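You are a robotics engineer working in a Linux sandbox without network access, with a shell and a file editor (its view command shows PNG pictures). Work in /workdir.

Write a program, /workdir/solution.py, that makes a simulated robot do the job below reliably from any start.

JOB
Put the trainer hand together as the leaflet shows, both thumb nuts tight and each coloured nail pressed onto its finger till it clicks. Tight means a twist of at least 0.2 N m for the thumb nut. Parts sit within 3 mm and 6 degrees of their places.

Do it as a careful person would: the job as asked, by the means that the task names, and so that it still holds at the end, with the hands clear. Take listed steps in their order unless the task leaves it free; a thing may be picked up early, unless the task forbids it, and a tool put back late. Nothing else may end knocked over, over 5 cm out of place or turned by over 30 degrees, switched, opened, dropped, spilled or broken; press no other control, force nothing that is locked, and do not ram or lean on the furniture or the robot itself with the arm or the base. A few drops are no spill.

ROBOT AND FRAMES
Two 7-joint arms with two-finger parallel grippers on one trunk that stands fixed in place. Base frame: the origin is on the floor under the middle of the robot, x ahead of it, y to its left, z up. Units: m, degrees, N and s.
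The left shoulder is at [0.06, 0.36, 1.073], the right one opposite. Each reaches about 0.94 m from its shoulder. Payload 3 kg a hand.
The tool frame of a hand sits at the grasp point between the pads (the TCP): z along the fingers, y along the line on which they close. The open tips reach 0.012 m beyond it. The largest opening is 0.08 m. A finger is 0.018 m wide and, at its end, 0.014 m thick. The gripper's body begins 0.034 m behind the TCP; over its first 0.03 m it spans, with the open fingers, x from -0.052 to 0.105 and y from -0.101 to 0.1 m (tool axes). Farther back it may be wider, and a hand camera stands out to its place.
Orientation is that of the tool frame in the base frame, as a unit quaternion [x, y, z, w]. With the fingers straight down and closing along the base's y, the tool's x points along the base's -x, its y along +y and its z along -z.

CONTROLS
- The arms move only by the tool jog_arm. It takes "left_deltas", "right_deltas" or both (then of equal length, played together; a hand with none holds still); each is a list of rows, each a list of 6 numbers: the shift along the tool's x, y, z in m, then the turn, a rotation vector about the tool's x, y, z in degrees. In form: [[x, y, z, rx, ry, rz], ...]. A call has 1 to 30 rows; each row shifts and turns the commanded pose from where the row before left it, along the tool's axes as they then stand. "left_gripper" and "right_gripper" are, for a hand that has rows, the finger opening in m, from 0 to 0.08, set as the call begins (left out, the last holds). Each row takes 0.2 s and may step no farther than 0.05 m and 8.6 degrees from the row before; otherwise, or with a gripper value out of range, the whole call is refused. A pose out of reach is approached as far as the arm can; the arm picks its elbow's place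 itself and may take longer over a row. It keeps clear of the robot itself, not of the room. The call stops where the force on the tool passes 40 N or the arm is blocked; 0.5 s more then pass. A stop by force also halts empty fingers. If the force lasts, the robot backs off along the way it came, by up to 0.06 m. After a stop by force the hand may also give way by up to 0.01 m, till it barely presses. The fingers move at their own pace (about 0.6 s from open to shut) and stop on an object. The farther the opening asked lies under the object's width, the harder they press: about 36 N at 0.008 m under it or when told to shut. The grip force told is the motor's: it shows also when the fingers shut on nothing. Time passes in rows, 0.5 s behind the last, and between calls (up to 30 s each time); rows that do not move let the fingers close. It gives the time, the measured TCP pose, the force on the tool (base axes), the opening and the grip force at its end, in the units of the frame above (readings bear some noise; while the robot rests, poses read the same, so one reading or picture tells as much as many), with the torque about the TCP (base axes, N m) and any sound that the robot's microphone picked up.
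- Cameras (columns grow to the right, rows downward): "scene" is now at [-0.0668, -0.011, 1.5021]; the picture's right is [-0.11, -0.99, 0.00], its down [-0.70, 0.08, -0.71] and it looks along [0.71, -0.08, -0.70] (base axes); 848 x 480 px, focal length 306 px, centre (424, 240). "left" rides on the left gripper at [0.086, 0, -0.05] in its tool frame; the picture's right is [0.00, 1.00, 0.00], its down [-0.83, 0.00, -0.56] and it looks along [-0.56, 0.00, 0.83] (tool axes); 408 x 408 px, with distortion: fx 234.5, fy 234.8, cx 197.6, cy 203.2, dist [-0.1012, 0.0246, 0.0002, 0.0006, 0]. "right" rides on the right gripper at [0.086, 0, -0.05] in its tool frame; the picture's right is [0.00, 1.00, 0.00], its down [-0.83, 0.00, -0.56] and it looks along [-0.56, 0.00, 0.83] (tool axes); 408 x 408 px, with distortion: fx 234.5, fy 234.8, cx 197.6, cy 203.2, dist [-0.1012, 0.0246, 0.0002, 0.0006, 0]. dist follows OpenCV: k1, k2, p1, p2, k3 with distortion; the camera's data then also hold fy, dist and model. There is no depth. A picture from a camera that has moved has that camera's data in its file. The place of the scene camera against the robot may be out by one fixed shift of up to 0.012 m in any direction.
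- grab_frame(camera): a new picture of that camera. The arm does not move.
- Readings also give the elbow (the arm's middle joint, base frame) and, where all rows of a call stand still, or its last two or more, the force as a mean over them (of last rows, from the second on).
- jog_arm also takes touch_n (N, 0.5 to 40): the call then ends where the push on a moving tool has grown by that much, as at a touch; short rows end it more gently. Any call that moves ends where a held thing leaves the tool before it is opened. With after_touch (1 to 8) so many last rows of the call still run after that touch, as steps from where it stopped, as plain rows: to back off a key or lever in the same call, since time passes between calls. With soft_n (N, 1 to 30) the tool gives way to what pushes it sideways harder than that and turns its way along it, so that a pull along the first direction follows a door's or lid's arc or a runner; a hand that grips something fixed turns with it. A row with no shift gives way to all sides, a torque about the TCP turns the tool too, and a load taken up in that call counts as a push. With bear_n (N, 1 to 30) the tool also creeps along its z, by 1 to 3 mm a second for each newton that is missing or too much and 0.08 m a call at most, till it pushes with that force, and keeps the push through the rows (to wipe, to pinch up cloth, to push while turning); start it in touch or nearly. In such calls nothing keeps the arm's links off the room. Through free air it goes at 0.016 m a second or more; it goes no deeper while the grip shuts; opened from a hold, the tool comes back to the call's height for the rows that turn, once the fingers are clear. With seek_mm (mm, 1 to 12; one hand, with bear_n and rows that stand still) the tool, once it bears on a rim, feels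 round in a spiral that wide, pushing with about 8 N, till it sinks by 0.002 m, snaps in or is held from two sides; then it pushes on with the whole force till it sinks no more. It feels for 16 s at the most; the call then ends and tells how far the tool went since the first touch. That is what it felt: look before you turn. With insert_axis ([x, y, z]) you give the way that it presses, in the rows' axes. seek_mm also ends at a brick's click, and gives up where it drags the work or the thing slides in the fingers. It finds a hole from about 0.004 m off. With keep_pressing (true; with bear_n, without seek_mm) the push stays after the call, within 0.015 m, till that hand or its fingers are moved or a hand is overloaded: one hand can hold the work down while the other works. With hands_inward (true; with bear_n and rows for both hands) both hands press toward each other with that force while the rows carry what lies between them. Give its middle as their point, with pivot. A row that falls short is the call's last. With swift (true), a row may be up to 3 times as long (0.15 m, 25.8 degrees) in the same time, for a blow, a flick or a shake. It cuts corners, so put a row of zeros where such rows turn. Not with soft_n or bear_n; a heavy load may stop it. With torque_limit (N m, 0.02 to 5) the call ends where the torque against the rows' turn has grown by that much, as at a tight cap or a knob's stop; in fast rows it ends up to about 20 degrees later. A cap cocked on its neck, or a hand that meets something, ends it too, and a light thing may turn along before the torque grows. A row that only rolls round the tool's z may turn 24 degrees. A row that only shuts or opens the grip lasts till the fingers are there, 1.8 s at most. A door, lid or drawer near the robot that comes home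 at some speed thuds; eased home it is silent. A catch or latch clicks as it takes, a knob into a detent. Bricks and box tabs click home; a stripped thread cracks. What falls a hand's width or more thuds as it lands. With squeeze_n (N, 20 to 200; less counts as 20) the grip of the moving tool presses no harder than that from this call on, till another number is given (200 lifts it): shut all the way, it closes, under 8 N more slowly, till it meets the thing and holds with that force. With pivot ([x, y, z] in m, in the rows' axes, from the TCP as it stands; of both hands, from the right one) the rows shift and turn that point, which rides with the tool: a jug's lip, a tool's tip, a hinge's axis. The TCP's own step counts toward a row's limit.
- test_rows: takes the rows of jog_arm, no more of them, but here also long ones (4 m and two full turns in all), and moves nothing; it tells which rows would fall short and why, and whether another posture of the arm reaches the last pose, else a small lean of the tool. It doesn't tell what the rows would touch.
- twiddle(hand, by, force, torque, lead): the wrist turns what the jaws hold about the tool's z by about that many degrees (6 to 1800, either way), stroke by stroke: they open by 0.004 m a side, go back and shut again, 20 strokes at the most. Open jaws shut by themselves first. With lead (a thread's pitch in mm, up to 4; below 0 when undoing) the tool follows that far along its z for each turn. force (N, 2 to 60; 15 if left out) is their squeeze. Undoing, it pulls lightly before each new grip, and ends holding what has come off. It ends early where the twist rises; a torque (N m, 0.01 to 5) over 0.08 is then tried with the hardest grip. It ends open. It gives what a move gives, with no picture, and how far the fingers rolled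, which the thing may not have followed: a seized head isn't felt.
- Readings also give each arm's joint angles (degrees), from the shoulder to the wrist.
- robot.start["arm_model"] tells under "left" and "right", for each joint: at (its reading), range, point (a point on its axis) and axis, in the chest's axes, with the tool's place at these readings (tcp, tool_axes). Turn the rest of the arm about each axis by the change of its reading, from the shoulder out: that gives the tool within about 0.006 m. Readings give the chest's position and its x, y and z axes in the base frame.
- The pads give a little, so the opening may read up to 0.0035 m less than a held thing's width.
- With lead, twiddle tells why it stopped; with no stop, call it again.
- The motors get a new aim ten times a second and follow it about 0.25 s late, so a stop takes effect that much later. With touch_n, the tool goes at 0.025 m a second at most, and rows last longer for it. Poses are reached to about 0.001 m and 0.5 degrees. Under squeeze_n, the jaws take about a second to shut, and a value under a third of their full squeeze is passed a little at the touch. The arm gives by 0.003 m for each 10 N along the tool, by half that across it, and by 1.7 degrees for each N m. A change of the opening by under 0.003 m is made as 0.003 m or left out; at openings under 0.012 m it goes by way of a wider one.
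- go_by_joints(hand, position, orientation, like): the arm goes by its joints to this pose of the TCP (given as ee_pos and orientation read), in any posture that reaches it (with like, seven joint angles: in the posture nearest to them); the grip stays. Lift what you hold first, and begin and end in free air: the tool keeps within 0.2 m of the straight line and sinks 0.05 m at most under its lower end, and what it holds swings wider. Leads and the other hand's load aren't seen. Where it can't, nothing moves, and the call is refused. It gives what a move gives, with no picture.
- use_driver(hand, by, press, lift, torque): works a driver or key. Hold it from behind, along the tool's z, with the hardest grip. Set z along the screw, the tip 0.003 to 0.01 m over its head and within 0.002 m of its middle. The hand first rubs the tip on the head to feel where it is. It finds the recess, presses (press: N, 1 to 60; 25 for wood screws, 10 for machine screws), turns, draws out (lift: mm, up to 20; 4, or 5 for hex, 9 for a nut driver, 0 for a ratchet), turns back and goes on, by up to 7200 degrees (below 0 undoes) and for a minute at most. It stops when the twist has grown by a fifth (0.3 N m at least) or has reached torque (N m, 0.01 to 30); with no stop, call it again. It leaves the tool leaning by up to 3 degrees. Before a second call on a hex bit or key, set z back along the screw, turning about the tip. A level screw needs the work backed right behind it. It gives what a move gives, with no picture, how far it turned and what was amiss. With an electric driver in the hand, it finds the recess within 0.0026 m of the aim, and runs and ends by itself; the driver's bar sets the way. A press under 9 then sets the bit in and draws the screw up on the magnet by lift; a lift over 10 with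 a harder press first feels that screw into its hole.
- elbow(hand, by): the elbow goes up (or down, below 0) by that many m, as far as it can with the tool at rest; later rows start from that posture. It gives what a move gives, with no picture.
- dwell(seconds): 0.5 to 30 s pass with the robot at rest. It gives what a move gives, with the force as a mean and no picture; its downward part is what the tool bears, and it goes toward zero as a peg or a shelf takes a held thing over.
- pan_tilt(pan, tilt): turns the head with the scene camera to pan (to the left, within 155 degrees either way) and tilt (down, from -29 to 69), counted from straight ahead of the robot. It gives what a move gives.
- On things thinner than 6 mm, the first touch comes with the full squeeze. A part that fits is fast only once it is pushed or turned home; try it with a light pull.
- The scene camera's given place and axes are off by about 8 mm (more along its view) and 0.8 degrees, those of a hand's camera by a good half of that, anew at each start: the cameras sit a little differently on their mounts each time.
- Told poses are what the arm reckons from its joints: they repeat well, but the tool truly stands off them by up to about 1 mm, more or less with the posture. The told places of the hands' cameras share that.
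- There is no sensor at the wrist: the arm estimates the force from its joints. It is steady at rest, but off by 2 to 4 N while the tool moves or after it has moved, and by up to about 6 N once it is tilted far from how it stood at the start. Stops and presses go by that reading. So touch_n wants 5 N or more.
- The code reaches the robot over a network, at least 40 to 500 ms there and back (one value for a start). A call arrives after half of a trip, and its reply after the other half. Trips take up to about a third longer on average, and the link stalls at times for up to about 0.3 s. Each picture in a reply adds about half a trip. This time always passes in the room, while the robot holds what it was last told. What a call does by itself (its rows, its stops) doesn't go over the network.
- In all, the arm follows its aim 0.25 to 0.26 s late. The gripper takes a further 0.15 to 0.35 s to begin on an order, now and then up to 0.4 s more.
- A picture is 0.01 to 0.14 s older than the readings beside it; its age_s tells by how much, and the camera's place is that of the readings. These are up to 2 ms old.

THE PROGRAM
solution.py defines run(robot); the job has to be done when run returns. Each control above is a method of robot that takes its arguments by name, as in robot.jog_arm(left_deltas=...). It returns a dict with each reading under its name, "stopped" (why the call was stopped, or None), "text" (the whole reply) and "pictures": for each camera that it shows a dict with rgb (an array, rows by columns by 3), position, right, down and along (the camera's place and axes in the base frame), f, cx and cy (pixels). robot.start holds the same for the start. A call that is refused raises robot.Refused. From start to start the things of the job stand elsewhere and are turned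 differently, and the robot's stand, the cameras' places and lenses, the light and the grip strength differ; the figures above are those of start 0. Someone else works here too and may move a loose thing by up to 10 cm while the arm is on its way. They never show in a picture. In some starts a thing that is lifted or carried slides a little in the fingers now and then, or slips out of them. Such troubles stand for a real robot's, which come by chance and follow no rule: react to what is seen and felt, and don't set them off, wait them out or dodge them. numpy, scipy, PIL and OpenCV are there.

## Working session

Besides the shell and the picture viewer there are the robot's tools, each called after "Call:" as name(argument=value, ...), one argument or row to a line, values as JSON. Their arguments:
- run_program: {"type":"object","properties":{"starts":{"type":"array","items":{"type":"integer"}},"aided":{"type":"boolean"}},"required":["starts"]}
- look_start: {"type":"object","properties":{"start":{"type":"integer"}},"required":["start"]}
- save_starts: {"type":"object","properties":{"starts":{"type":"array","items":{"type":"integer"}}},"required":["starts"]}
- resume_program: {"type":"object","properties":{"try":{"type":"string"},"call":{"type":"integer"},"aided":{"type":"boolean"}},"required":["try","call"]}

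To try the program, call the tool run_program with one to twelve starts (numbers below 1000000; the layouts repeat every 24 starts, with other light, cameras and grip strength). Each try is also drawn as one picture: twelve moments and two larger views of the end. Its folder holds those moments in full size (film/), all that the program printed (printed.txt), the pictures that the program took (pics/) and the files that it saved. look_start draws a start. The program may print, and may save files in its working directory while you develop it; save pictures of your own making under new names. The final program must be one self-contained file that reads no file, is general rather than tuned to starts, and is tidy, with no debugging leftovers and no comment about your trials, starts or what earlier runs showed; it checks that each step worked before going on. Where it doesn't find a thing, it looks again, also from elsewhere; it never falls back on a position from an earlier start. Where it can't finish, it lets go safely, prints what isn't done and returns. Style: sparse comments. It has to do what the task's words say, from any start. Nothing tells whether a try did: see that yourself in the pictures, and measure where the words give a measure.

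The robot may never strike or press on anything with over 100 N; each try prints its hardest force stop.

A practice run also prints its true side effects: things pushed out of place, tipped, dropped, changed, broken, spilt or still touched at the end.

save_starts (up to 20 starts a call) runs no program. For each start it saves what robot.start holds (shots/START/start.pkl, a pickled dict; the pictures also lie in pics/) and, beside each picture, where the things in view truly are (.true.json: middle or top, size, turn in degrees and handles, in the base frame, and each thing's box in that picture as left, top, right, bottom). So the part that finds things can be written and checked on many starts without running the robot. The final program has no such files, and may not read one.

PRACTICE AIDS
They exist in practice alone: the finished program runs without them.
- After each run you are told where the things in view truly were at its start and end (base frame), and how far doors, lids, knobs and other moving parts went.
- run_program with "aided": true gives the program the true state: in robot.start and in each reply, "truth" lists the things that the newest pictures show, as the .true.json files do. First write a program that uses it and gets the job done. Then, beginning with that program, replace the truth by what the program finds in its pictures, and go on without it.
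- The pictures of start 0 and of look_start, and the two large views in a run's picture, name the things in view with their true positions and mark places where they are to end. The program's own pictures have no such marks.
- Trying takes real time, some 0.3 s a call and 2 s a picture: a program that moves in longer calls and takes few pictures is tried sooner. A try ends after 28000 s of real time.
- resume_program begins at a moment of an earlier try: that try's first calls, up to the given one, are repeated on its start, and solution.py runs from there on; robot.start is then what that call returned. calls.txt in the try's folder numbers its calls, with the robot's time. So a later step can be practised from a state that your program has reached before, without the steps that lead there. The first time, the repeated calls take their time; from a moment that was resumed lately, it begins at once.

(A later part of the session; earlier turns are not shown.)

```bash
cd /workdir && cat src/60_moves.py
```

```text
# ---------------------------------------------------------------- moving and looking

CLOSE = (5, 3.5, 2.5, 1.8, 1.3)
OVERVIEW = [((0.75, 0.06), 0.36, 0), ((0.78, 0.33), 0.30, 45), ((0.76, 0.30), 0.33, 0), ((0.78, 0.30), 0.30, -60)]
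FURTHER = [((0.66, 0.12), 0.25, 60), ((0.84, 0.10), 0.25, -45), ((0.66, 0.42), 0.25, -30), ((0.84, 0.45), 0.25, 30)]


@functools.lru_cache(maxsize=None)
def envelope(shape):
    return lattice(*np.c_[shape.corners.min(0), shape.corners.max(0)].ravel() / MM, 7)


def backed_off(T, distance):
    """A tool pose moved upward within the planes of its pads."""
    return pose(distance * unit(Z - T[2, 1] * T[:3, 1])) @ T


def leaned(arm, target, degrees, yaw):
    """A downward rotation whose top leans toward the arm's shoulder."""
    return turn(unit(np.cross(Z, arm.shoulder - target)), degrees) @ turn(Z, yaw) @ DOWN


class Workplace:
    """The two arms over the table. gauge is the one whose camera measured the base last."""

    def __init__(self, robot):
        self.arms = [Arm(robot, 'left'), Arm(robot, 'right')]
        self.scene = Scene()
        self.active, self.gauge = self.arms[1], None

    def other(self, arm):
        return self.arms[arm is self.arms[0]]

    def nearest(self, point):
        return min(self.arms, key=lambda arm: np.linalg.norm(arm.shoulder - point) - 0.04 * (arm is self.active))

    def relief(self, *without):
        return Relief(self.scene.things(*without))

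    def travel(self, arm, goal, opening=None, alone=True):
        """Goes to a pose in free air, up and over whatever is in the way."""
        if alone:
            self.park(self.other(arm))
            self.active = arm
        relief, path = self.relief(), np.array([arm.aim] + arm.between(arm.aim, goal, 0.008, 2.5))
        room = np.min([relief.tool_room(path, gap, 6) for gap in np.linspace(arm.gap, arm.gap if opening is None else opening, 3)], 0)
        if arm.load:
            room = np.minimum(room, relief.room(path @ inv(arm.load.G), envelope(arm.load.part.shape), 6))
        lack = np.clip(apart(arm.aim, goal)[0] / 4, 0.008, 0.022) - room
        height = (path[:, 2, 3] + lack).max() if lack.max() > 0 else 0
        step = 0.03 if arm.load else 0.045
        if height > arm.aim[2, 3] + MM:
            arm.fly(raised(arm.aim, height - arm.aim[2, 3]), step=step)
        over = [raised(goal, height - goal[2, 3])] if height > goal[2, 3] + MM else []
        arm.fly(*over, goal, step=step, opening=opening)

    def park(self, arm):
        if apart(arm.aim, arm.home)[0] > 0.02:
            self.travel(arm, arm.home, alone=False)

    def shoot(self, arm, target, distance, sideways=0, yaw=None):
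        """A list of one view of the target, or of none where the arm has no place to look from."""
        relief, yaw = self.relief(), heading(target - arm.shoulder) if yaw is None else yaw
        for far, tilt in sorted(itertools.product((1, 1.2, 1.45, 1.8), (0, 8, 16, 24, 32)), key=lambda p: p[0] + p[1] / 60):
            T = arm.facing(leaned(arm, target, tilt, yaw), target, distance * far, sideways)
            if arm.reaches(T, 0.004) and relief.tool_room(T[None], 0.08, 6)[0] > 0.012:
                self.travel(arm, T, 0.08)
                return [arm.look()]
        return []

    def shoot_pair(self, arm, target, distance, yaw=None):
        first = 16 if put(inv(arm.aim), target)[1] > 0 else -16
        return self.shoot(arm, target, distance, first, yaw) + self.shoot(arm, target, distance, -first, yaw)

    def sweep(self, arm, stations):
        return [view for (x, y), distance, yaw in stations
                for view in self.shoot(arm, np.array([x, y * arm.sign, TABLE + 0.01]), distance, yaw=yaw * arm.sign)]

    def base_middle(self):
        return put(self.scene.base, np.array([-15, -55, 30]) * MM)

    def track_base(self, views):
        """Refines the base's pose; tells whether it is still about where it was."""
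        scene = self.scene
        fit = Fit(scene.assembly(), scene.base, views, sigmas((4, 4, 0.2), (0.03, 0.03, 2)), CLOSE, scene.loose())
        if fit.score < 0.42 or fit.count < 80:
            return False
        scene.base = fit.T
        self.gauge = next(arm for arm in self.arms if arm.eye is views[0].eye)
        return True

    def check_base(self, arm):
        views = self.shoot_pair(arm, self.base_middle(), 0.18)
        if self.track_base(views):
            return
        for stations in (OVERVIEW[:1], FURTHER[:2]):
            views += self.sweep(arm, stations)
            if self.scene.find_base(views) and self.track_base(self.shoot_pair(arm, self.base_middle(), 0.18)):
                return
        raise Trouble('the base is not to be seen')

    def calibrate(self, views):
        """Finds how the camera sits on its hand, from views of the base all round."""
        fit = Fit([(BASE, ALONE)], self.scene.base, views, sigmas((20, 20, 0.3), (0.1, 0.1, 10)), (14, 10, 7) + CLOSE, mounts=True)
        if fit.score > 0.45:
            self.scene.base = fit.T
        else:
            views[0].eye.mount = np.eye(4)
        return fit.score > 0.45

    def get_to_know(self, arm):
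        """Calibrates an arm's camera; gives the views for that, and those of its half of the table."""
        wide = self.sweep(arm, OVERVIEW[:1])
        arm.eye.white = white_of(wide[0])
        wide[0].refresh()
        for more in ([], FURTHER[:1], FURTHER[1:2]):
            wide += self.sweep(arm, more)
            if self.scene.find_base(wide):
                close = [view for yaw, distance in ((-130, 0.22), (-65, 0.2), (0, 0.17), (55, 0.2))
                         for view in self.shoot(arm, self.base_middle(), distance, yaw=yaw * arm.sign)]
                if self.calibrate(wide[-1:] + close):
                    return wide[-1:] + close, wide + self.sweep(arm, OVERVIEW[1:])
                wide = []
        raise Trouble('the base was not found')

    def feel_table(self, arm):
        """Touches free, flat ground to learn how far off the arm's heights are."""
        places = flat_places(self.scene, self.relief(), PROBE)
        spot = min(places[places[:, 2, 3] < TABLE + MM, :3, 3], key=lambda p: np.hypot(p[0] - 0.68, p[1] - 0.2 * arm.sign))
        touching = pose(spot + 0.0124 * Z) @ DOWN
        self.travel(arm, raised(touching, 0.012), 0)
        if arm.go(raised(touching, -0.008), step=0.002, touch_n=6):
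            shift = pose((0, 0, touching[2, 3] - arm.at[2, 3]))
            if abs(shift[2, 3]) < 0.005:
                arm.eye.datum, arm.aim = shift @ arm.eye.datum, shift @ arm.aim
        arm.fly(raised(arm.aim, 0.04))

    def survey(self):
        scene = self.scene
        rounds = {arm: self.get_to_know(arm) for arm in self.arms}
        views = [view for _, wide in rounds.values() for view in wide]
        for view in views:
            view.refresh()
        scene.edge = front_edge(views)
        if scene.edge is None:
            scene.edge = np.array([0, put(scene.base, BASE.corners)[:, 0].min() - 0.03])
        scene.find_parts(views, scene.parts)
        scene.find_boards(views)
        for arm in self.arms[::-1]:
            self.feel_table(arm)
            self.calibrate(rounds[arm][0])

    def inspect(self, part):
        """Measures a part closely where it is thought to be; tells whether it is there."""
        scene, centre, shape = self.scene, part.centre, part.shape
        on_base = np.linalg.norm(centre - put(scene.base @ part.seat, shape.centre)) < 0.012
        arm = self.active if on_base else self.nearest(centre)
        views = self.shoot_pair(arm, centre, 0.11 + 0.9 * shape.radius)
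        if on_base and views:
            self.track_base(views)
        expected, part.last, part.T = part.T, centre, None
        if not views:
            return False
        others = scene.around(centre, shape)
        fit = judge(shape, expected, views, others, CLOSE)
        if not on_base or fit.score < 0.6:
            rival = examine(shape, centre, heading(expected[:3, 0]), views, others, (9, 6) + CLOSE[1:])
            rival = examine(shape, put(rival.T, shape.centre), heading(rival.T[:3, 0]), views, others, CLOSE[1:])
            fit = max(fit, rival, key=lambda fit: fit.merit)
        if fit.score < 0.5 or fit.area < 60:
            return False
        owner = part
        for kin in scene.parts:
            if kin.family == part.family and kin.shape is not shape and not kin.mounted and not on_base:
                rival = judge(kin.shape, fit.T @ pose(owner.shape.centre - kin.shape.centre), views, others, CLOSE)
                if rival.merit > fit.merit + 0.03:
                    owner, fit = kin, rival
        if owner is not part:
            part.T = owner.T
        owner.T = fit.T
        return owner is part

    def locate(self, part):
        """Finds a part: where it was, around there, on the whole table, and from further places."""
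        scene = self.scene
        for _ in range(2):
            if part.T is not None and self.inspect(part):
                return
        views = []
        for scope in ('near', OVERVIEW, FURTHER):
            if scope != 'near':
                views += [view for arm in sorted(self.arms, key=lambda arm: arm is not self.active) for view in self.sweep(arm, scope)]
                scene.find_base(views)
                self.gauge = None
            elif part.last is not None:
                views += self.shoot_pair(self.nearest(part.last), np.r_[part.last[:2], TABLE + 0.02], 0.25)
            if views:
                scene.find_parts(views, [p for p in scene.parts if p.T is None and not p.mounted or p is part])
                if part.T is not None and self.inspect(part):
                    return
        raise Lost(f'the {part.name} is nowhere to be seen')
```

```bash
cd /workdir && cat src/70_job.py; cat dev/trace.py
```

```text
# ---------------------------------------------------------------- the job

class Job(Workplace):

    def pick(self, hold):
        """Takes a part, after a last look at it, and lifts it clear."""
        arm, part = hold.arm, hold.part
        part.tried.append(hold.G)
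        self.travel(arm, backed_off(hold.start, 0.028), hold.opening)
        others = self.scene.around(part.centre, part.shape, part)
        upright = np.abs(part.T[2, :3])
        fit = Fit([(part.shape, ALONE)], part.T, [arm.look()], sigmas(2 - 1.9 * upright, 0.1 + 2 * upright), CLOSE, others)
        if fit.count > 40 and (fit.score < 0.35 or np.linalg.norm(put(fit.T, part.shape.centre) - part.centre) > 0.004):
            raise Trouble(f'the {part.name} has moved')
        start = fit.T @ inv(part.T) @ hold.start
        self.grasp(hold, start)
        arm.load, part.last, part.T = hold, part.centre, None
        if arm.go(raised(arm.aim, 0.015), step=0.005, touch_n=15):
            part.T = start @ inv(hold.G)
            self.let_go(arm, hold.opening)
            raise Trouble(f'the {part.name} is caught')

    def grasp(self, hold, T):
        arm = hold.arm
        if self.lower(arm, T, backed_off(T, 0.008)) > 0.002:
            arm.fly(backed_off(arm.aim, 0.03))
            raise Trouble(f'something is in the way of the jaws at the {hold.part.name}')
        arm.set_jaws(0)
        if not hold.width - 0.0045 < arm.gap < hold.width + 0.002:
            self.let_go(arm, hold.opening)
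            raise Trouble(f'the jaws shut badly on the {hold.part.name}')

    def lower(self, arm, goal, *through, step=0.003):
        """Goes down by touch and leaves the tool unloaded; tells how far above the goal it was stopped."""
        free = arm.force[2]
        stopped = through and arm.go(*through, step=0.005, touch_n=8) or arm.go(goal, step=step, touch_n=7)
        short = arm.at[2, 3] - goal[2, 3] if stopped else 0
        if stopped:
            self.ease(arm, free)
        return short

    def ease(self, arm, free, spare=0.0007):
        rise = 0.0003 * max(arm.force[2] - free, 0) + spare
        if rise > 0.0006:
            arm.go(raised(arm.aim, rise))

    def seek(self, arm, force, mm):
        arm.jog([STILL] * 2, bear_n=force, seek_mm=mm, insert_axis=(-arm.aim[2, :3]).tolist())

    def let_go(self, arm, opening):
        arm.load = None
        arm.set_jaws(opening)
        arm.fly(backed_off(arm.aim, 0.025), step=0.02)

    def look_in_hand(self, hold):
        """Measures how the part sits in the jaws; gives the view."""
        view, closing = hold.arm.look(), np.abs(hold.G[:3, 1])
        sigma = sigmas(2 - 1.6 * closing, (0.7 if hold.square else 5) + 5 * closing)
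        others = self.scene.around(hold.arm.at[:3, 3], hold.part.shape)
        for reaches in (CLOSE[1:], (12, 8) + CLOSE):
            fit = Fit([(hold.part.shape, ALONE)], inv(hold.G), [view], sigma, reaches, others, held=True)
            if fit.score > 0.55:
                hold.G = inv(fit.T)
                break
        return view

    def plan(self, part, T=None):
        """The best way to take a part straight to its place, if there is one, and all holds on it."""
        relief = self.relief(part)
        part = part if T is None else part.put_at(T)
        options = [holds(arm, part, relief) for arm in self.arms]
        ways = [best_release(held, self.scene.base, relief) for held in options]
        return min(filter(None, ways), key=lambda way: way[1].cost, default=None), sorted(sum(options, []), key=lambda hold: hold.cost)

    def bring(self, part):
        """Takes a part to its place, or else to where it can be taken better."""
        way, options = self.plan(part)
        if way:
            if self.gauge is not way[0].arm:
                self.check_base(way[0].arm)
            self.pick(way[0])
            return self.place(*way)
        if not options:
            relief = self.relief(part)
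            options = sorted((hold for arm in self.arms for skew in (20, -20, 40, -40) for hold in holds(arm, part, relief, skew)),
                             key=lambda hold: hold.cost)
        if not options:
            raise Lost(f'the jaws cannot get at the {part.name}')
        hold = min(options, key=self.righting_cost)
        self.pick(hold)
        self.put_down(self.hand_over(hold) if needs_turning(hold) else hold)

    def righting_cost(self, hold):
        if needs_turning(hold):
            return hold.cost + 20
        return hold.cost + 0.12 * max(lean(hold.G) - 23, 0)

    def hand_over(self, hold):
        """The other arm takes the part from its top."""
        giver, taker = hold.arm, self.other(hold.arm)
        self.travel(giver, giving_pose(giver))
        self.look_in_hand(hold)
        counter = counter_hold(hold, taker)
        if counter is None:
            return hold
        T = giver.at @ inv(hold.G) @ counter.G
        self.travel(taker, T @ pose((0, 0, -0.08)), counter.width + 0.016, alone=False)
        if not taker.go(T, step=0.01, touch_n=10) or apart(taker.at, T)[0] < 0.003:
            taker.set_jaws(0)
        if counter.width - 0.0045 < taker.gap < counter.width + 0.002:
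            hold, leaving, opening = counter, giver, hold.width + 0.016
        else:
            leaving, opening = taker, counter.width + 0.016
        leaving.load, hold.arm.load = None, hold
        leaving.set_jaws(opening)
        leaving.fly(leaving.aim @ pose((0, 0, -0.08)), step=0.02)
        hold.part.last = hold.arm.at[:3, 3]
        return hold

    def put_down(self, hold):
        """Leaves a held part on free ground, if possible where it can then be taken straight to its place."""
        arm, part, relief = hold.arm, hold.part, self.relief()
        near = put(self.scene.base, part.seat[:3, 3])
        ways = put_downs(hold, flat_places(self.scene, relief, part.shape), relief, near)
        if not ways:
            raise Lost(f'there is no room to put the {part.name} down')
        best, weighed = (np.inf, ways[0]), []
        for way in ways:
            if len(weighed) < 24 and way[0].cost + 2 < best[0] and all(np.abs(way[1] - T).max() > 0.045 for T in weighed):
                weighed.append(way[1])
                onward = self.plan(part, way[1])[0]
                best = min(best, (way[0].cost + onward[1].cost if onward else np.inf, way), key=lambda pair: pair[0])
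        release, place = best[1]
        T = release.goal @ hold.G
        self.travel(arm, raised(T, 0.014))
        self.lower(arm, T)
        part.T, part.tried = place, []
        self.let_go(arm, hold.width + release.play)

    def place(self, hold, release):
        """Threads a held part onto its stud or pin and lets go."""
        arm, part, scene = hold.arm, hold.part, self.scene
        for attempt in range(3):
            hover = max(part.entry + 0.006 - (release.goal[2, 3] - part.seat[2, 3]), 0.004)
            self.travel(arm, raised(scene.base @ release.goal @ hold.G, hover))
            part.last, before = arm.at[:3, 3], hold.G
            view = self.look_in_hand(hold)
            around = scene.loose() + [(part.shape, arm.at @ inv(hold.G))]
            fit = Fit(scene.assembly(), scene.base, [view], sigmas((2, 2, 0.1), (0.02, 0.02, 1)), CLOSE, around)
            if fit.count > 100 and fit.score < 0.25:
                self.gauge = None
                raise Trouble('the base has moved')
            distance, angle = apart(before, hold.G)
            if distance > 0.002 or angle > 3:
                way = best_release([hold], scene.base, self.relief())
                if way is None:
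                    break
                release = way[1]
                continue
            T = scene.base @ release.goal @ hold.G
            arm.fly(raised(T, hover))
            if self.press_on(arm, T, attempt) if part.shape in NAILS.values() else self.thread(arm, T, hover):
                part.T = scene.base @ raised(part.seat, THREAD * MM * (part.shape is NUT))
                return self.let_go(arm, hold.width + release.play)
        self.put_down(hold)

    def thread(self, arm, T, hover):
        free = arm.force[2]
        if self.lower(arm, T) > 0.002:
            self.seek(arm, 8, 4)
            self.ease(arm, free)
        return arm.at[2, 3] < T[2, 3] + max(hover - 0.010, 0.0025)

    def press_on(self, arm, T, attempt):
        free = arm.force[2]
        arm.go(raised(T, -0.002), step=0.002, touch_n=6)
        clicked = arm.reply.get('heard')
        if not clicked:
            self.seek(arm, 30 if attempt else 27, 3)
            clicked = arm.reply.get('heard')
        self.ease(arm, free, 0)
        return bool(clicked)

    def tighten(self, nut):
        """Runs a nut down its stud; tells whether it came tight."""
        scene = self.scene
        height = max((inv(scene.base @ nut.seat) @ nut.T)[2, 3], 0)

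        def grip(arm, tilt):
            middle = put(scene.base @ nut.seat, (height + 0.0087) * Z)
            yaw = heading(middle - arm.shoulder) - 45 * arm.sign
            return pose(middle) @ leaned(arm, middle, tilt, yaw) @ pose((0, 0, -0.0083 + tilt * 0.00008))

        stances = [(arm, tilt) for tilt in range(0, 25, 2) for arm in (self.active, self.other(self.active))]
        arm, tilt = next(((arm, tilt) for arm, tilt in stances if arm.reaches(grip(arm, tilt), 0.003)), (None, 0))
        if arm is None:
            raise Lost(f'the {nut.name} is out of reach')
        if self.gauge is not arm:
            self.check_base(arm)
        T = grip(arm, tilt)
        self.travel(arm, raised(T, 0.016), 0.038)
        if self.lower(arm, T) > 0.003:
            raise Trouble(f'something is in the way of the jaws at the {nut.name}')
        tight, floor = False, T[2, 3] - height - 0.0018
        for _ in range(5):
            turns = (arm.at[2, 3] - floor) / MM
            if tight or turns < 0.3:
                break
            stopped = arm.call('twiddle', hand=arm.side, by=float(min(360 * turns, 1800)), force=15, torque=0.33, lead=1)
            tight = 'torque asked' in (stopped or '')
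            arm.resync()
        nut.T = scene.base @ raised(nut.seat, max(arm.at[2, 3] - floor - 0.0018, 0))
        self.let_go(arm, 0.038)
        return tight

    def misplacement(self, part):
        """How far a part is off its seat: sideways and upward in m, and in degrees."""
        off = inv(self.scene.base @ part.seat) @ part.T
        shifts = [put(off, point) - point for point in (np.zeros(3), part.shape.centre)]
        angle = np.degrees(np.arccos(min(off[2, 2], 1))) if part.shape is NUT else min(
            apart(off, turn(Z, spin))[1] for spin in part.shape.spins)
        return max(np.hypot(*shift[:2]) for shift in shifts), max(shift[2] for shift in shifts), angle

    def mount(self, part):
        """Gets one part into its place, and sees that it is."""
        fastened = False
        for _ in range(9):
            try:
                self.locate(part)
                sideways, upward, angle = self.misplacement(part)
                if part.shape is NUT and sideways < 0.003 and upward < 0.011:
                    if not fastened or upward > 0.0025:
                        fastened = self.tighten(part)
                        continue
                elif sideways > 0.0025 or upward > 0.0025 or angle > (12 if part.shape in NAILS.values() else 6):
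                    self.bring(part)
                    continue
                part.mounted = True
                return
            except Trouble as trouble:
                print(trouble)
                self.recover()

    def recover(self):
        """Frees the arms and puts down what they still hold."""
        for arm in self.arms:
            if apart(arm.aim, arm.home)[0] > 0.02:
                arm.go(raised(arm.aim, 0.02), step=0.01)
        for arm in self.arms:
            if arm.load:
                if self.gauge is None:
                    self.check_base(self.other(arm))
                self.put_down(arm.load)

    def draw_base_near(self):
        """Slides the base by a cradle until the upright tool reaches its studs and finger tips."""
        scene = self.scene
        for _ in range(4):
            shift = base_shift(scene, self.arms)
            if np.linalg.norm(shift) < 0.008:
                return
            relief, middle, options = self.relief(), put(scene.base, BASE.extras[0].centre), []
            for pin, angle, length, _, _ in DIGITS.values():
                cradle = Part('base', CRADLE, flat(*pin, 0, angle) @ flat(length - 18, 0, 0), 0)
                cradle.T = scene.base @ cradle.seat
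                lever = abs(np.cross(cradle.centre - middle, unit(shift))[2])
                options += [(hold.cost + lever / 0.008, hold) for arm in self.arms for hold in holds(arm, cradle, relief)
                            if hold.square and arm.reaches(pose(shift) @ hold.start)]
            if not options:
                return
            hold = min(options, key=lambda pair: pair[0])[1]
            arm, known = hold.arm, scene.base
            try:
                self.check_base(arm)
                if apart(known, scene.base)[0] > 0.005:
                    continue
                T = scene.base @ inv(known) @ hold.start
                self.travel(arm, backed_off(T, 0.028), hold.opening)
                self.grasp(hold, T)
                arm.go(pose(shift) @ T, step=0.008, touch_n=25)
                scene.base = pose((arm.at[:3, 3] - T[:3, 3]) * (1, 1, 0)) @ scene.base
                self.let_go(arm, hold.opening)
            except Trouble as trouble:
                print(trouble)
                self.recover()
            self.check_base(arm)

    def review(self, parts):
        """Looks again at parts that were put in place; those that have left it count as loose again."""
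        for part in parts:
            if part.mounted:
                part.mounted, part.T = False, self.scene.base @ part.seat
                part.mounted = self.inspect(part) and max(self.misplacement(part)[:2]) < 0.003

    def assemble(self):
        self.survey()
        self.draw_base_near()
        for step in self.scene.steps:
            for _ in range(3):
                for part in step:
                    if not part.mounted:
                        try:
                            self.mount(part)
                        except Lost as loss:
                            print(loss)
                if all(part.mounted for part in step):
                    break
            else:
                return

    def leave(self):
        for arm in self.arms:
            self.park(arm)


def run(robot):
    job = Job(robot)
    try:
        job.assemble()
    except (Trouble, Lost, robot.Refused) as reason:
        print('Stopped:', reason)
    job.leave()
    left = [part.name for part in job.scene.parts if not part.mounted]
    print('Not done: ' + ', '.join(left) if left else 'The trainer hand is together.')


# ======== dev tracer
import pickle as _pk, time as _tm, traceback as _tb
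_ORIG={'trainer hand base':(12.5,31,-37),'hand cushion':(0,-18.7,-4.8),'trainer palm':(5.7,-17.1,-11),'trainer hand back':(5.7,-17.1,-5.5),'wrist cuff':(0,0,-10.4),'thumb nut':(0,0,-7)}
_SH={'trainer hand base':BASE,'hand cushion':CUSHION,'trainer palm':PALM,'trainer hand back':BACK,'wrist cuff':CUFF,'thumb nut':NUT,'trainer thumb':FINGERS[68,10.3],'trainer medium finger':FINGERS[82,8.85],'trainer long finger':FINGERS[96,8.85],'trainer short finger':FINGERS[66,8.85]}
for _n,_L in (('trainer thumb',68),('trainer medium finger',82),('trainer long finger',96),('trainer short finger',66)): _ORIG[_n]=(-(_L-7.5)/2,0,-7.4)
for _c in NAILS: _ORIG[_c+' trainer nail']=(-4.7,0,-2.8); _SH[_c+' trainer nail']=NAILS[_c]
class _S: f=None; n=0; t=0; truth=[]; rec=[]; depth=0; job=None; fit=None; states=[]
def _say(*a):
    _S.f.write('%4d %5.0f '%(_S.n,_S.t)+' '*_S.depth+' '.join(str(x) for x in a)+'\n'); _S.f.flush()
def _v(x,k=1): return '('+','.join('%.*f'%(k,v) for v in x)+')'
def _vs_truth(shape,T):
    ts=[t for t in _S.truth if _SH.get(t['name']) is shape]
    if not ts: return ''
    if T is None: return 'true '+' '.join(_v(np.array(t['centre'])/MM,0)+'t%d'%t['tilt'] for t in ts)
    cs=[put(T,-np.array(_ORIG[t['name']])*MM) for t in ts]; k=int(np.argmin([np.linalg.norm(c-t['centre']) for c,t in zip(cs,ts)])); t=ts[k]
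    ex=-90 if ('finger' in t['name'] or t['name']=='trainer thumb' or 'nail' in t['name']) else 0
    dy=wrap(heading(T[:3,0])-t['yaw']-ex); dy=0 if shape is NUT else wrap(2*dy)/2 if shape is CUFF else dy
    return 'err'+_v((cs[k]-t['centre'])/MM)+' yaw%.1f tilt %.0f/%d'%(dy,np.degrees(np.arccos(np.clip(T[2,2],-1,1))),t['tilt'])
class _Spy:
    def __init__(s,r): s.r=r; s.start=r.start; s.Refused=r.Refused
    def __getattr__(s,name):
        def call(**k):
            try: r=getattr(s.r,name)(**k)
            except s.r.Refused as e: _say('REFUSED',name,e); raise
            _S.n+=1; _S.t=r.get('time_s',_S.t)
            if r.get('truth') and r.get('pictures'): _S.truth=r['truth']
            _S.rec.append((name,k,{a:({c:{x:y for x,y in p.items() if x!='rgb'} for c,p in b.items()} if a=='pictures' else b) for a,b in r.items() if a!='text'}))
            if r.get('stopped') or r.get('heard') or name=='twiddle':
                h=k.get('hand') or ('left' if 'left_deltas' in k else 'right')
                _say('~',name,{a:b for a,b in k.items() if a in('touch_n','bear_n','by')},str(r.get('stopped')).split('; the commanded')[0].replace('the force on the tool changed by as much as was asked','touch').replace('stopped in ','')[:130],'HEARD '+str(r['heard']) if r.get('heard') else '','F',_v(r[h+'_force'],0),'z%.1f'%(r[h+'_ee_pos'][2]*1000-740),'gap%.1f'%(r[h+'_finger_gap']*1000),[b for a,b in r.items() if 'went' in a or 'rolled' in a])
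            return r
        return call
_fit_init=Fit.__init__
def _init(s,*a,**k): _fit_init(s,*a,**k); _S.fit=s; _S.fits.append(s)
_S.fits=[]; Fit.__init__=_init
def _state(j):
    sc=j.scene
    return dict(edge=sc.edge,base=sc.base,boards=[T for s,T in sc.boards],parts=[(p.T,p.last,p.mounted,list(p.tried)) for p in sc.parts],eyes=[(a.eye.on_tool,a.eye.mount,a.eye.datum,a.eye.white) for a in j.arms],aims=[a.aim for a in j.arms],shoulders=[a.shoulder for a in j.arms],active=j.arms.index(j.active))
def _hold(h): return '%s %s G%s lean%.0f/%.0f open%.0f room%.1f c%.1f%s'%(h.part.name,h.arm.side[0],_v(h.G[:3,3]/MM,0),lean(h.start) if h.start is not None else -1,lean(h.G),(h.opening-h.width)/MM,h.room/MM,h.cost,'' if h.square else ' unsquare')
def _wrap(name,pre=None,post=None):
    old=getattr(Job,name)
    def new(j,*a,**k):
        if name in('mount','inspect','pick','look_in_hand','bring','put_down'): _S.states.append((name,getattr(a[0],'name',None) or a[0].part.name,_S.n,_state(j),getattr(a[0],'G',None)))
        c=pre(j,*a) if pre else None
        if isinstance(c,str): _say(name,c)
        _S.depth+=1; _S.fits=[]
        try: r=old(j,*a,**k)
        except Exception as e: _S.depth-=1; _say(name,'!!',type(e).__name__,e); raise
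        _S.depth-=1
        if post: _say(name,post(j,r,c,*a))
        return r
    setattr(Job,name,new)
def _insp(j,r,c,p):
    f=[f for f in _S.fits if f.T is p.T] or sorted([f for f in _S.fits if hasattr(f,'merit')],key=lambda f:-f.merit)[:1]
    s='%s %s '%(p.name,r)+('score%.2f n%d area%.0f '%(f[0].score,f[0].count,f[0].area) if f else '')+_vs_truth(p.shape,p.T if r else None)
    if r:
        m=j.misplacement(p)
        riv=[g.merit for g in _S.fits if hasattr(g,'merit') and (g.shape is not p.shape or g.T[:3,2]@p.T[:3,2]<.7)]
        s+=' seat(%.1f,%.1f,%.1f)'%(m[0]/MM,m[1]/MM,m[2]) if m[0]<.02 else ' at'+_v(p.centre/MM,0)+(' gap%.2f'%(f[0].merit-max(riv)) if riv and f else '')
    return s
def _hand(j,r,G,h):
    d=log(G@inv(h.G)); f=_S.fit
    return 'score%.2f n%d moved%s%s '%(f.score,f.count,_v(d[:3]/MM),_v(np.degrees(d[3:])))+_vs_truth(h.part.shape,h.arm.at@inv(h.G))
_wrap('mount',lambda j,p:p.name)
_wrap('inspect',None,_insp)
_wrap('pick',lambda j,h:_hold(h))
_wrap('grasp',lambda j,h,T:'look score%.2f n%d corr%s'%(_S.fit.score,_S.fit.count,_v((T[:3,3]-h.start[:3,3])/MM)),lambda j,r,c,h,T:'gap%.1f F%s'%(h.arm.gap/MM,_v(h.arm.force,0)))
_wrap('look_in_hand',lambda j,h:h.G,_hand)
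_wrap('place',lambda j,h,r:'lift%.1f lean%.0f play%.0f c%.1f'%((r.goal[2,3]-h.part.seat[2,3])/MM,lean(j.scene.base@r.goal@h.G),r.play/MM,r.cost))
_wrap('thread',lambda j,a,T,h:(_S.fit.score,_S.fit.count,_vs_truth(BASE,_S.fit.T)),lambda j,r,c,a,T,h:'%s off%s F%s | hover base %.2f n%d %s'%(r,_v((a.at[:3,3]-T[:3,3])/MM),_v(a.force,0),*c))
_wrap('press_on',None,lambda j,r,c,a,T,h:'%s off%s'%(r,_v((a.at[:3,3]-T[:3,3])/MM)))
_wrap('track_base',None,lambda j,r,c,v:'%s score%.2f n%d '%(r,_S.fit.score,_S.fit.count)+_vs_truth(BASE,j.scene.base))
_wrap('calibrate',None,lambda j,r,c,v:'%s score%.2f mount%s '%(r,_S.fit.score,_v(v[0].eye.mount[:3,3]/MM))+_vs_truth(BASE,j.scene.base))
_wrap('feel_table',None,lambda j,r,c,a:'%.1f'%(a.eye.datum[2,3]/MM))
_wrap('survey',None,lambda j,r,c:'edge %s missing %s shift %s'%(_v(j.scene.edge,3),[p.name for p in j.scene.parts if p.T is None],_v(base_shift(j.scene,j.arms)/MM,0)))
_wrap('put_down',lambda j,h:_hold(h),lambda j,r,c,h:'at'+_v(h.part.centre/MM,0))
_wrap('hand_over',lambda j,h:'',lambda j,r,c,h:_hold(r))
_wrap('tighten',None,lambda j,r,c,n:str(r))
_wrap('recover',lambda j:'')
_wrap('draw_base_near',None,lambda j,r,c:'rest '+_v(base_shift(j.scene,j.arms)/MM,0))
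for _n in ('bring','nudge','review'):
    if hasattr(Job,_n): _wrap(_n,(lambda j,*a:'') if _n!='bring' else None)
_job_init=Job.__init__
def _ji(j,r): _job_init(j,r); _S.job=j; _hook(j)
Job.__init__=_ji
def _hook(j): pass
def _restore(j,st):
    sc=j.scene; sc.edge,sc.base=st['edge'],st['base']; sc.boards=list(zip(BOARDS,st['boards']))
    for p,(T,last,m,tried) in zip(sc.parts,st['parts']): p.T,p.last,p.mounted,p.tried=T,last,m,list(tried)
    for a,e,aim,sh in zip(j.arms,st['eyes'],st['aims'],st['shoulders']): a.eye.on_tool,a.eye.mount,a.eye.datum,a.eye.white=e; a.aim=aim; a.shoulder=sh; a.read(a.reply)
    j.active=j.arms[st['active']]
_run=run
def run(robot):
    _S.f=open('trace.txt','w'); _S.truth=robot.start.get('truth') or []; t0=_tm.process_time()
    if len(robot.start.get('pictures',{}))<3:
        st=robot.dwell(seconds=.5); st['pictures']={h:robot.grab_frame(camera=h)['pictures'][h] for h in ('left','right')}; st['arm_model']={h:{'point':[[.06,y,0]]} for h,y in (('left',.36),('right',-.36))}; robot.start=st
    try: _run(_Spy(robot))
    except Exception: _say(_tb.format_exc()); print(_tb.format_exc()[-400:])
    finally:
        _pk.dump(dict(start={a:b for a,b in robot.start.items() if a!='text'},rec=_S.rec,states=_S.states),open('rec.pkl','wb'))
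        print('sim %.0f s, cpu %.0f s, calls %d'%(_S.t,_tm.process_time()-t0,_S.n))
```

```bash
cd /workdir && cat src/20_vision.py src/30_search.py
```

```text
# ---------------------------------------------------------------- pictures

# Direction (degrees), tolerance, least and greatest strength of (log R/G, log B/G).
COLOURS = {
    'skin': (-41, 19, 0.15, 0.62), 'brass': (-76, 16, 0.28, 9), 'cradle': (41, 22, 0.12, 0.42),
    'plum': (29, 16, 0.30, 9), 'pink': (31, 16, 0.33, 9), 'board': (135, 50, 0.045, 0.35),
    'purple': (63, 15, 0.42, 9), 'blue': (115, 20, 0.40, 9), 'red': (8, 14, 0.50, 9),
    'teal': (178, 24, 0.35, 9), 'yellow': (-84, 13, 0.45, 9)}


def likeness(rgb, colour):
    angle, spread, least, most = COLOURS[colour]
    q = np.log(np.maximum(rgb, 0) + 5)
    u, v = q[..., 0] - q[..., 1], q[..., 2] - q[..., 1]
    strength = np.hypot(u, v)
    off = np.abs(wrap(np.degrees(np.arctan2(v, u)) - angle))
    terms = [(spread - off) / (0.6 * spread), (strength - least) / (0.6 * least), (most - strength) / (0.3 * most)]
    return np.clip(0.5 + np.min(terms, 0), 0, 1)


def tint(rgb, colour):
    if colour == 'board':
        return -rgb.mean(-1) / 2
    a = np.radians(COLOURS[colour][0])
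    return np.cos(a) * (rgb[..., 0] - rgb[..., 1]) + np.sin(a) * (rgb[..., 2] - rgb[..., 1])


def sample(image, uv):
    uv = np.asarray(uv, np.float32)
    flat = uv.reshape(-1, uv.shape[-2], 2)
    out = cv2.remap(image, flat, None, cv2.INTER_LINEAR, borderMode=cv2.BORDER_REPLICATE)
    return out.reshape(uv.shape[:-1] + image.shape[2:])


def jaws(gap):
    """Convex pieces of the two gripper fingers in the tool frame."""
    g = gap / MM / 2
    parts = [box(-9.5, 9.5, g, g + 15, -5, 12.5),
             np.vstack([box(-10, 10, g + 8, g + 16, -5, -5), box(-11, 11, g + 17, g + 26, -22, -22)]),
             box(-11, 11, g + 11, g + 27, -40, -21)]
    return [p * MM * (1, side, 1) for p in parts for side in (1, -1)]


def camera_pose(picture):
    axes = np.stack([picture[k] for k in ('right', 'down', 'along')], 1)
    return pose(picture['position'], Rotation.from_matrix(axes).as_matrix())


class Eye:
    """What has been learnt about one hand and its camera."""

    def __init__(self, on_tool):
        self.on_tool = on_tool
        self.mount, self.datum = np.eye(4), np.eye(4)
        self.white = np.ones(3, np.float32)


class View:
    def __init__(self, eye, picture, gap):
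        self.eye, self.gap, self.raw = eye, gap, picture['rgb']
        self.told = camera_pose(picture)
        self.focal = np.array([picture['f'], picture.get('fy', picture['f'])])
        self.middle = np.array([picture['cx'], picture['cy']])
        self.dist = np.array(picture.get('dist', np.zeros(5)), float)
        self.size = np.array(self.raw.shape[1::-1])
        self.refresh()

    def refresh(self):
        self.rgb = self.raw.astype(np.float32) / self.eye.white
        self.maps = {}
        hidden = np.zeros(self.raw.shape[:2], np.uint8)
        body = box(-25, 22, -100, 100, -50, -35) * MM
        to_camera = inv(self.eye.on_tool @ self.eye.mount)
        for piece in jaws(self.gap) + [body]:
            cv2.fillPoly(hidden, [self.polygon(put(to_camera, piece))], 1)
        hidden = cv2.dilate(hidden, np.ones((5, 5), np.uint8))
        hidden[:3], hidden[-3:], hidden[:, :3], hidden[:, -3:] = 1, 1, 1, 1
        self.open = 1 - hidden.astype(np.float32)

    @property
    def camera(self):
        return self.eye.datum @ self.told @ self.eye.mount

    def pixels(self, P):
        p = P[..., :2] / np.maximum(P[..., 2:], 1e-3)
        x, y = p[..., 0], p[..., 1]
        k1, k2, p1, p2, k3 = self.dist
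        r = np.minimum(x * x + y * y, 3.0)
        bent = np.stack([x * k + 2 * p1 * x * y + p2 * (r + 2 * x * x),
                         y * k + p1 * (r + 2 * y * y) + 2 * p2 * x * y], -1)
        return np.clip(bent * self.focal + self.middle, -5000, 5000)

    def project(self, points):
        return self.pixels(put(inv(self.camera), points))

    def polygon(self, P, scale=1):
        ring = P[hull(P)]
        t = np.linspace(0, 1, 6, endpoint=False)[:, None]
        dense = ring[:, None] * (1 - t) + np.roll(ring, -1, 0)[:, None] * t
        return np.round(self.pixels(dense.reshape(-1, 3)) * scale).astype(np.int32)

    def on_plane(self, uv, z):
        K = np.array([[self.focal[0], 0, self.middle[0]], [0, self.focal[1], self.middle[1]], [0, 0, 1]])
        n = cv2.undistortPoints(np.asarray(uv, float).reshape(-1, 1, 2), K, self.dist).reshape(-1, 2)
        C = self.camera
        rays = np.c_[n, np.ones(len(n))] @ C[:3, :3].T
        return C[:3, 3] + rays * ((z - C[2, 3]) / np.minimum(rays[:, 2], -1e-3))[:, None]

    def shows(self, colour):
        if colour not in self.maps:
            self.maps[colour] = likeness(cv2.GaussianBlur(self.rgb, (0, 0), 0.8), colour).astype(np.float32)
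        return self.maps[colour]

    def plan(self, image, xs, ys, z):
        """The image as it falls on a level plane, and where that is in sight."""
        grid = np.stack(np.meshgrid(xs, ys, [z], indexing='ij'), -1)[:, :, 0]
        return sample(image, self.project(grid)), self.sees(grid)

    def sees(self, points):
        P = put(inv(self.camera), points)
        return (sample(self.open, self.pixels(P)) > 0.9) & (P[..., 2] > 0.02)

    def cover(self, things):
        mask = np.zeros(self.raw.shape[:2], np.uint8)
        for solids, T in things:
            M = inv(self.camera) @ T
            for solid in solids:
                P = put(M, solid.corners)
                if P[:, 2].min() > 0.02:
                    cv2.fillPoly(mask, [self.polygon(P, 8)], 1, shift=3)
        return mask


def hull(P):
    flat = (P[:, :2] / np.maximum(P[:, 2:], 1e-3)).astype(np.float32)
    return cv2.convexHull(flat, returnPoints=False)[:, 0]


def outline(view, shape, M, spacing=2.5):
    """Points of the shape on its silhouette and hole rims, with the direction along the edge."""
    polygons, found = [], []
    for solid in shape.pieces:
        piece = solid.corners
        P = put(M, piece)
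        if P[:, 2].min() < 0.004:
            continue
        order = hull(P)
        ring = piece[order]
        flat = P[order, :2] / P[order, 2:] * view.focal
        edge = np.roll(flat, -1, 0) - flat
        length = np.maximum(np.linalg.norm(edge, axis=1), 1e-9)
        start = np.r_[0, np.cumsum(length)]
        s = np.arange(0.5, start[-1], max(spacing, start[-1] / 400))
        i = np.searchsorted(start, s) - 1
        t = ((s - start[i]) / length[i])[:, None]
        along = np.roll(ring, -1, 0) - ring
        normal = np.c_[edge[:, 1], -edge[:, 0]] / length[:, None]
        polygons.append((normal, (normal * flat).sum(1)))
        found.append((ring[i] + t * along[i], along[i], flat[i] + t * edge[i] + 1.2 * normal[i]))
    points, tangents, rims = [np.zeros((0, 3))], [np.zeros((0, 3))], [np.zeros(0, bool)]
    for k, (p, along, outside) in enumerate(found):
        free = np.ones(len(p), bool)
        for j, (normal, offset) in enumerate(polygons):
            if j != k:
                free &= (outside @ normal.T - offset).max(1) > 0
        points.append(p[free])
        tangents.append(along[free])
        rims.append(np.zeros(free.sum(), bool))
    lens = inv(M)[:3, 3]
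    for centre, radius, facing in shape.holes:
        if facing * unit(lens - centre)[2] > 0.35 and put(M, centre)[2] > 0.02:
            ring = np.c_[circle(1, n=20), np.zeros(20)]
            points.append(centre + radius * ring)
            tangents.append(facing * np.cross(Z, ring))
            rims.append(np.ones(20, bool))
    return np.vstack(points), np.vstack(tangents), np.concatenate(rims)


def masked(P, rim, colour, others):
    """Which points (camera frame) lie behind other things, or before things of the same colour."""
    hidden = np.zeros(len(P), bool)
    depth = np.linalg.norm(P, axis=1)
    rays = P / depth[:, None]
    for shape, M in others:
        lens = inv(M)[:3, 3]
        for solid in shape.solids:
            centre = put(M, solid.centre)
            near = np.flatnonzero(~hidden & (centre @ centre - (rays @ centre) ** 2 < (solid.radius + 0.002) ** 2))
            if len(near):
                alike = shape.colour == colour and solid in shape.pieces
                enter, leave = solid.pierce(lens, rays[near] @ M[:3, :3], 1.2 * MM * alike)
                behind = enter < depth[near] - (5 if alike else 2) * MM
                hidden[near] = (enter < leave) & (leave > 0) & (behind | (alike & ~rim[near]))
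    return hidden


def edges(view, shape, M, reach, others):
    """Looks across the predicted outline for the real edge; M takes the shape into the camera frame."""
    points, tangents, rim = outline(view, shape, M)
    P = put(M, points)
    if not len(P):
        return None
    keep = (sample(view.open, view.pixels(P)) > 0.9) & (P[:, 2] > 0.02)
    keep[keep] = ~masked(P[keep], rim[keep], shape.colour, others)
    if not keep.any():
        return None
    points, tangents, rim, P = (a[keep] for a in (points, tangents, rim, P))
    uv, per_mm = view.pixels(P), view.focal[0] * MM / P[:, 2]
    tangents = tangents / np.maximum(np.linalg.norm(tangents, axis=1), 1e-12)[:, None]
    along = view.pixels(P + 1e-5 * tangents @ M[:3, :3].T) - uv
    normal = np.c_[along[:, 1], -along[:, 0]] / np.maximum(np.linalg.norm(along, axis=1), 1e-12)[:, None]
    span = np.clip(reach * per_mm, 2, 30)[:, None]
    s = np.arange(-np.ceil(span.max()) - 4, np.ceil(span.max()) + 4.01, 0.5)
    line = uv[:, None] + s[:, None] * normal[:, None]
    rgb = sample(view.rgb, line)
    like = ndimage.uniform_filter1d(sample(view.shows(shape.colour), line), 3, 1)
    inner, outer = np.roll(like, 5, 1), np.roll(like, -5, 1)
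    light = ndimage.uniform_filter1d(rgb.mean(2), 9, 1) + 15
    slope = -ndimage.gaussian_filter1d(tint(rgb, shape.colour), 1.6, 1, order=1)
    weight = inner * (1 - outer)
    if rim.any():
        slope[rim] = ndimage.gaussian_filter1d(tint(rgb[rim], shape.colour) + rgb[rim].mean(2) / 2, 1.4, 1, order=1) * -1
        weight[rim] = inner[rim] * (np.abs(s) <= np.maximum(2.5 * per_mm[rim, None], 2))
    peak = (slope >= np.roll(slope, 1, 1)) & (slope > np.roll(slope, -1, 1)) & (np.abs(s) <= span)
    peak &= (weight > 0.3) & (slope > np.where(rim, 0.03, 0.008)[:, None] * light)
    peak &= sample(view.open, line) > 0.9
    merit = peak * np.sqrt(np.abs(slope)) * weight / (1 + (s / (0.8 * span)) ** 2)
    k = np.clip(merit.argmax(1), 1, len(s) - 2)
    i = np.arange(len(k))
    a, b, c = slope[i, k - 1], slope[i, k], slope[i, k + 1]
    shift = s[k] + 0.25 * np.clip((a - c) / np.minimum(a - 2 * b + c, -1e-9), -1, 1)
    hit = merit[i, k] > 0
    return dict(count=len(hit), points=points[hit], normal=normal[hit], rim=rim[hit], span=span[hit, 0],
                grain=np.maximum(0.8, 0.4 * per_mm[hit]), target=(uv + shift[:, None] * normal)[hit])


def misfit(view, M, seen):
    """Edge distances in pixels, and their derivatives by the shape's pose and by the camera's."""
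    p, n = seen['points'], seen['normal']
    P = put(M, p)
    uv = view.pixels(P + 1e-6 * np.eye(4, 3)[:, None])
    g = ((uv[:3] - uv[3]) * n).sum(2).T / 1e-6
    local = g @ M[:3, :3]
    return ((uv[3] - seen['target']) * n).sum(1), np.c_[local, np.cross(p, local)], -np.c_[g, np.cross(P, g)]


class Fit:
    """The pose T of a rigid set of shapes, refined on the edges in some views.

    sigma ties it to the prior. A held set is fitted in the tool frame; with mounts, the cameras are fitted too.
    score is the share of the outline in sight that was found, count the number of its points, holes the rims found.
    """

    def __init__(self, members, T, views, sigma, reaches, others=(), prior=None, held=False, mounts=False):
        self.shape = members[0][0]
        C = pose(self.shape.centre)
        prior = T if prior is None else prior
        eyes = list({id(v.eye): v.eye for v in views}.values()) if mounts else []
        slack = np.zeros((len(views), 6))
        loose = sigmas(0.35, 0.07) * (1 if len(views) > 1 and not held else 0.01)
        ties = 1 / np.concatenate([sigma] + [loose] * len(views) + [sigmas(7, 0.8)] * len(eyes)) ** 2

        def lens(k):
            eye = views[k].eye
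            return inv(eye.on_tool @ eye.mount if held else views[k].camera @ exp(slack[k]))

        for reach in reaches:
            seen = []
            for k, view in enumerate(views):
                L = lens(k)
                around = [(s, (inv(view.camera) if held else L) @ P) for s, P in others]
                for i, (shape, offset) in enumerate(members):
                    rest = [(s, L @ T @ P) for j, (s, P) in enumerate(members) if j != i]
                    found = edges(view, shape, L @ T @ offset, reach, around + rest)
                    if found:
                        found['points'] = put(offset, found['points'])
                        seen.append((k, found))
            for width in (1.2, 0.7, 0.5):
                state = np.concatenate([log(inv(prior @ C) @ T @ C), slack.ravel()] + [log(e.mount) for e in eyes])
                H, g = np.diag(ties), ties * state
                for k, found in seen:
                    r, by_pose, by_camera = misfit(views[k], lens(k) @ T, found)
                    by_pose[:, 3:] -= np.cross(C[:3, 3], by_pose[:, :3])
                    blocks = [0, 1 + k] + ([1 + len(views) + eyes.index(views[k].eye)] if mounts else [])
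                    J = np.hstack([by_pose] + [by_camera] * (len(blocks) - 1) + [r[:, None]])
                    w = np.where(found['rim'], 1.2, 0.6) / (found['grain'] * (1 + (r / (width * found['span'])) ** 2)) ** 2
                    bleed = J.T @ (w * ~found['rim'])
                    N = J.T @ (J * w[:, None]) - np.outer(bleed, bleed) / (w @ ~found['rim'] + 1 / 0.3 ** 2)
                    index = (6 * np.array(blocks)[:, None] + np.arange(6)).ravel()
                    H[np.ix_(index, index)] += N[:-1, :-1]
                    g[index] += N[:-1, -1]
                d = -np.linalg.solve(H, g).reshape(-1, 6)
                T = T @ C @ exp(d[0]) @ inv(C)
                slack += d[1:1 + len(views)]
                for eye, change in zip(eyes, d[1 + len(views):]):
                    eye.mount = eye.mount @ exp(change)
        self.T, self.count = T, sum(found['count'] for _, found in seen)
        close = [np.exp(-0.5 * (misfit(views[k], lens(k) @ T, found)[0] / found['grain']) ** 2) for k, found in seen]
        self.score = sum(c.sum() for c in close) / max(self.count, 30)
        self.holes = sum(c[found['rim']].sum() for c, (_, found) in zip(close, seen)) / 20 / len(views)


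# ---------------------------------------------------------------- finding things

CELL = 2 * MM
XS, YS = np.arange(0.46, 0.98, CELL), np.arange(-0.68, 0.68, CELL)
ALONE = np.eye(4)


def white_of(view):
    """The colour cast, taken from the commonest colour on the table top."""
    image, seen = view.plan(view.raw.astype(np.float32), np.arange(0.6, 0.9, 0.004), np.arange(-0.3, 0.3, 0.004), TABLE)
    q = np.log(image[seen] + 5)
    q -= q[:, 1:2]
    mode = np.median(q, 0)
    for radius in (0.15, 0.08, 0.05, 0.04):
        mode = np.median(q[np.linalg.norm(q - mode, axis=1) < radius], 0)
    return np.exp(mode).astype(np.float32)


def front_edge(views):
    """The table's near edge as a line x = a * y + b: where the grey top gives way to the floor."""
    points = []
    for view in views:
        image, seen = view.plan(view.rgb, XS, YS, TABLE)
        q = np.log(cv2.blur(image, (5, 1)) + 5)
        beyond = seen & (np.hypot(q[..., 0] - q[..., 1], q[..., 2] - q[..., 1]) > 0.22)
        top = ndimage.minimum_filter1d(seen & ~beyond, 9, 0, origin=-4)
        rows, columns = np.nonzero(beyond[:-1] & top[1:] & (XS[:-1, None] < 0.66))
        points.append(np.c_[XS[rows + 1], YS[columns]])
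    x, y = np.vstack(points).T
    lines = [(a, b) for a in np.arange(-0.16, 0.161, 0.01) for b in np.arange(0.47, 0.66, 0.002)]
    a, b = max(lines, key=lambda line: (np.abs(line[0] * y + line[1] - x) < 0.003).sum())
    near = np.abs(a * y + b - x) < 0.005
    return np.polyfit(y[near], x[near], 1) if near.sum() > 60 else None


def signs(view, colour, known):
    """1 where the view shows the colour, -1 where it doesn't, 0 where known things of that colour are."""
    taken = view.cover([(shape.pieces, T) for shape, T in known if shape.colour == colour])
    return (2 * view.shows(colour) - 1) * (1 - cv2.dilate(taken, np.ones((3, 3), np.uint8))) * view.open


def stamp(things, size):
    image = np.zeros((2 * size + 1, 2 * size + 1), np.uint8)
    for shape, T in things:
        for solid in shape.pieces:
            ring = np.round((put(T, solid.corners)[:, 1::-1] / CELL + size) * 8).astype(np.int32)
            cv2.fillConvexPoly(image, cv2.convexHull(ring), 1, shift=3)
    return image


def hunt(members, views, heights, known, count, where, yaws=range(0, 360, 10), margin=4):
    """The likeliest level poses for a set of shapes, matched on plan views at some heights of its origin."""
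    middle = members[0][0].centre * (1, 1, 0)
    size = int(max(np.abs(put(T, s.points) - middle).max() for s, T in members) * 1.42 / CELL) + margin + 1
    scores = np.zeros((len(heights), len(yaws), len(XS), len(YS)), np.float32)
    colours = {shape.colour for shape, _ in members}
    for colour in colours:
        alike = [(shape, T) for shape, T in members if shape.colour == colour]
        level = np.mean([put(T, shape.centre)[2] for shape, T in alike])
        maps, kernels = [signs(view, colour, known) for view in views], []
        for yaw in yaws:
            inside = stamp([(shape, turn(Z, yaw) @ pose(-middle) @ T) for shape, T in alike], size)
            ring = cv2.dilate(inside, np.ones((2 * margin + 1,) * 2, np.uint8)) - cv2.dilate(inside, np.ones((3, 3), np.uint8))
            kernels.append((inside / inside.sum() - 0.6 * ring / ring.sum()).astype(np.float32))
        for k, z in enumerate(heights):
            plans = [view.plan(image, XS, YS, z + level) for view, image in zip(views, maps)]
            shown = sum((1 + image) * seen for image, seen in plans) / np.maximum(2 * sum(seen for _, seen in plans), 2)
            for j, kernel in enumerate(kernels):
                scores[k, j] += cv2.filter2D(shown.astype(np.float32), -1, kernel) / len(colours)
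    scores *= where
    found = []
    for _ in range(count):
        k, j, row, column = np.unravel_index(scores.argmax(), scores.shape)
        if scores[k, j, row, column] < 0.08:
            break
        found.append(pose((XS[row], YS[column], heights[k])) @ turn(Z, yaws[j]) @ pose(-middle))
        similar = np.abs(wrap(2.0 * (np.array(yaws) - yaws[j]))) < 70
        scores[:, similar, max(row - 9, 0):row + 10, max(column - 9, 0):column + 10] = 0
    return found


def level_sigmas(T, mm, degrees, tilt):
    return sigmas(mm, tilt + (degrees - tilt) * np.abs(T[2, :3]))


def judge(shape, T, views, others, reaches):
    """A fit with a merit by which rival shapes and poses can be compared; area is the colour it explains, in mm2."""
    fit = Fit([(shape, ALONE)], T, views, level_sigmas(T, 10, 20, 12), reaches, others)
    fit.area = 0
    for view in views:
        pixel = put(inv(view.camera) @ fit.T, shape.centre)[2] / view.focal[0] / MM
        fit.area += (signs(view, shape.colour, others) * view.cover([(shape.pieces, fit.T)])).sum() * pixel ** 2 / len(views)
    fit.merit = fit.score + 0.2 * fit.holes + 0.3 * np.log(max(fit.area, 1) / 100) + 0.04 * (fit.T[2, 2] > 0.7)
    return fit


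def examine(shape, centre, yaw, views, others, reaches):
    """The best fit of a part near a place, over the ways in which it can lie."""
    poses = [pose(centre) @ turn(Z, yaw + flip) @ turn(X, rest) @ pose(-shape.centre)
             for rest in shape.rests for flip in ((0, 90, 180, 270) if shape is NUT else (0, 180))
             if not (flip and len(shape.spins) > 1 and rest % 180 == 0)]
    return max((judge(shape, T, views, others, reaches) for T in poses), key=lambda fit: fit.merit)


def nearest_views(views, point, count=3):
    views = [view for view in views if view.sees(point[None])[0]]
    return sorted(views, key=lambda view: np.linalg.norm(view.camera[:3, 3] - point))[:count]
```

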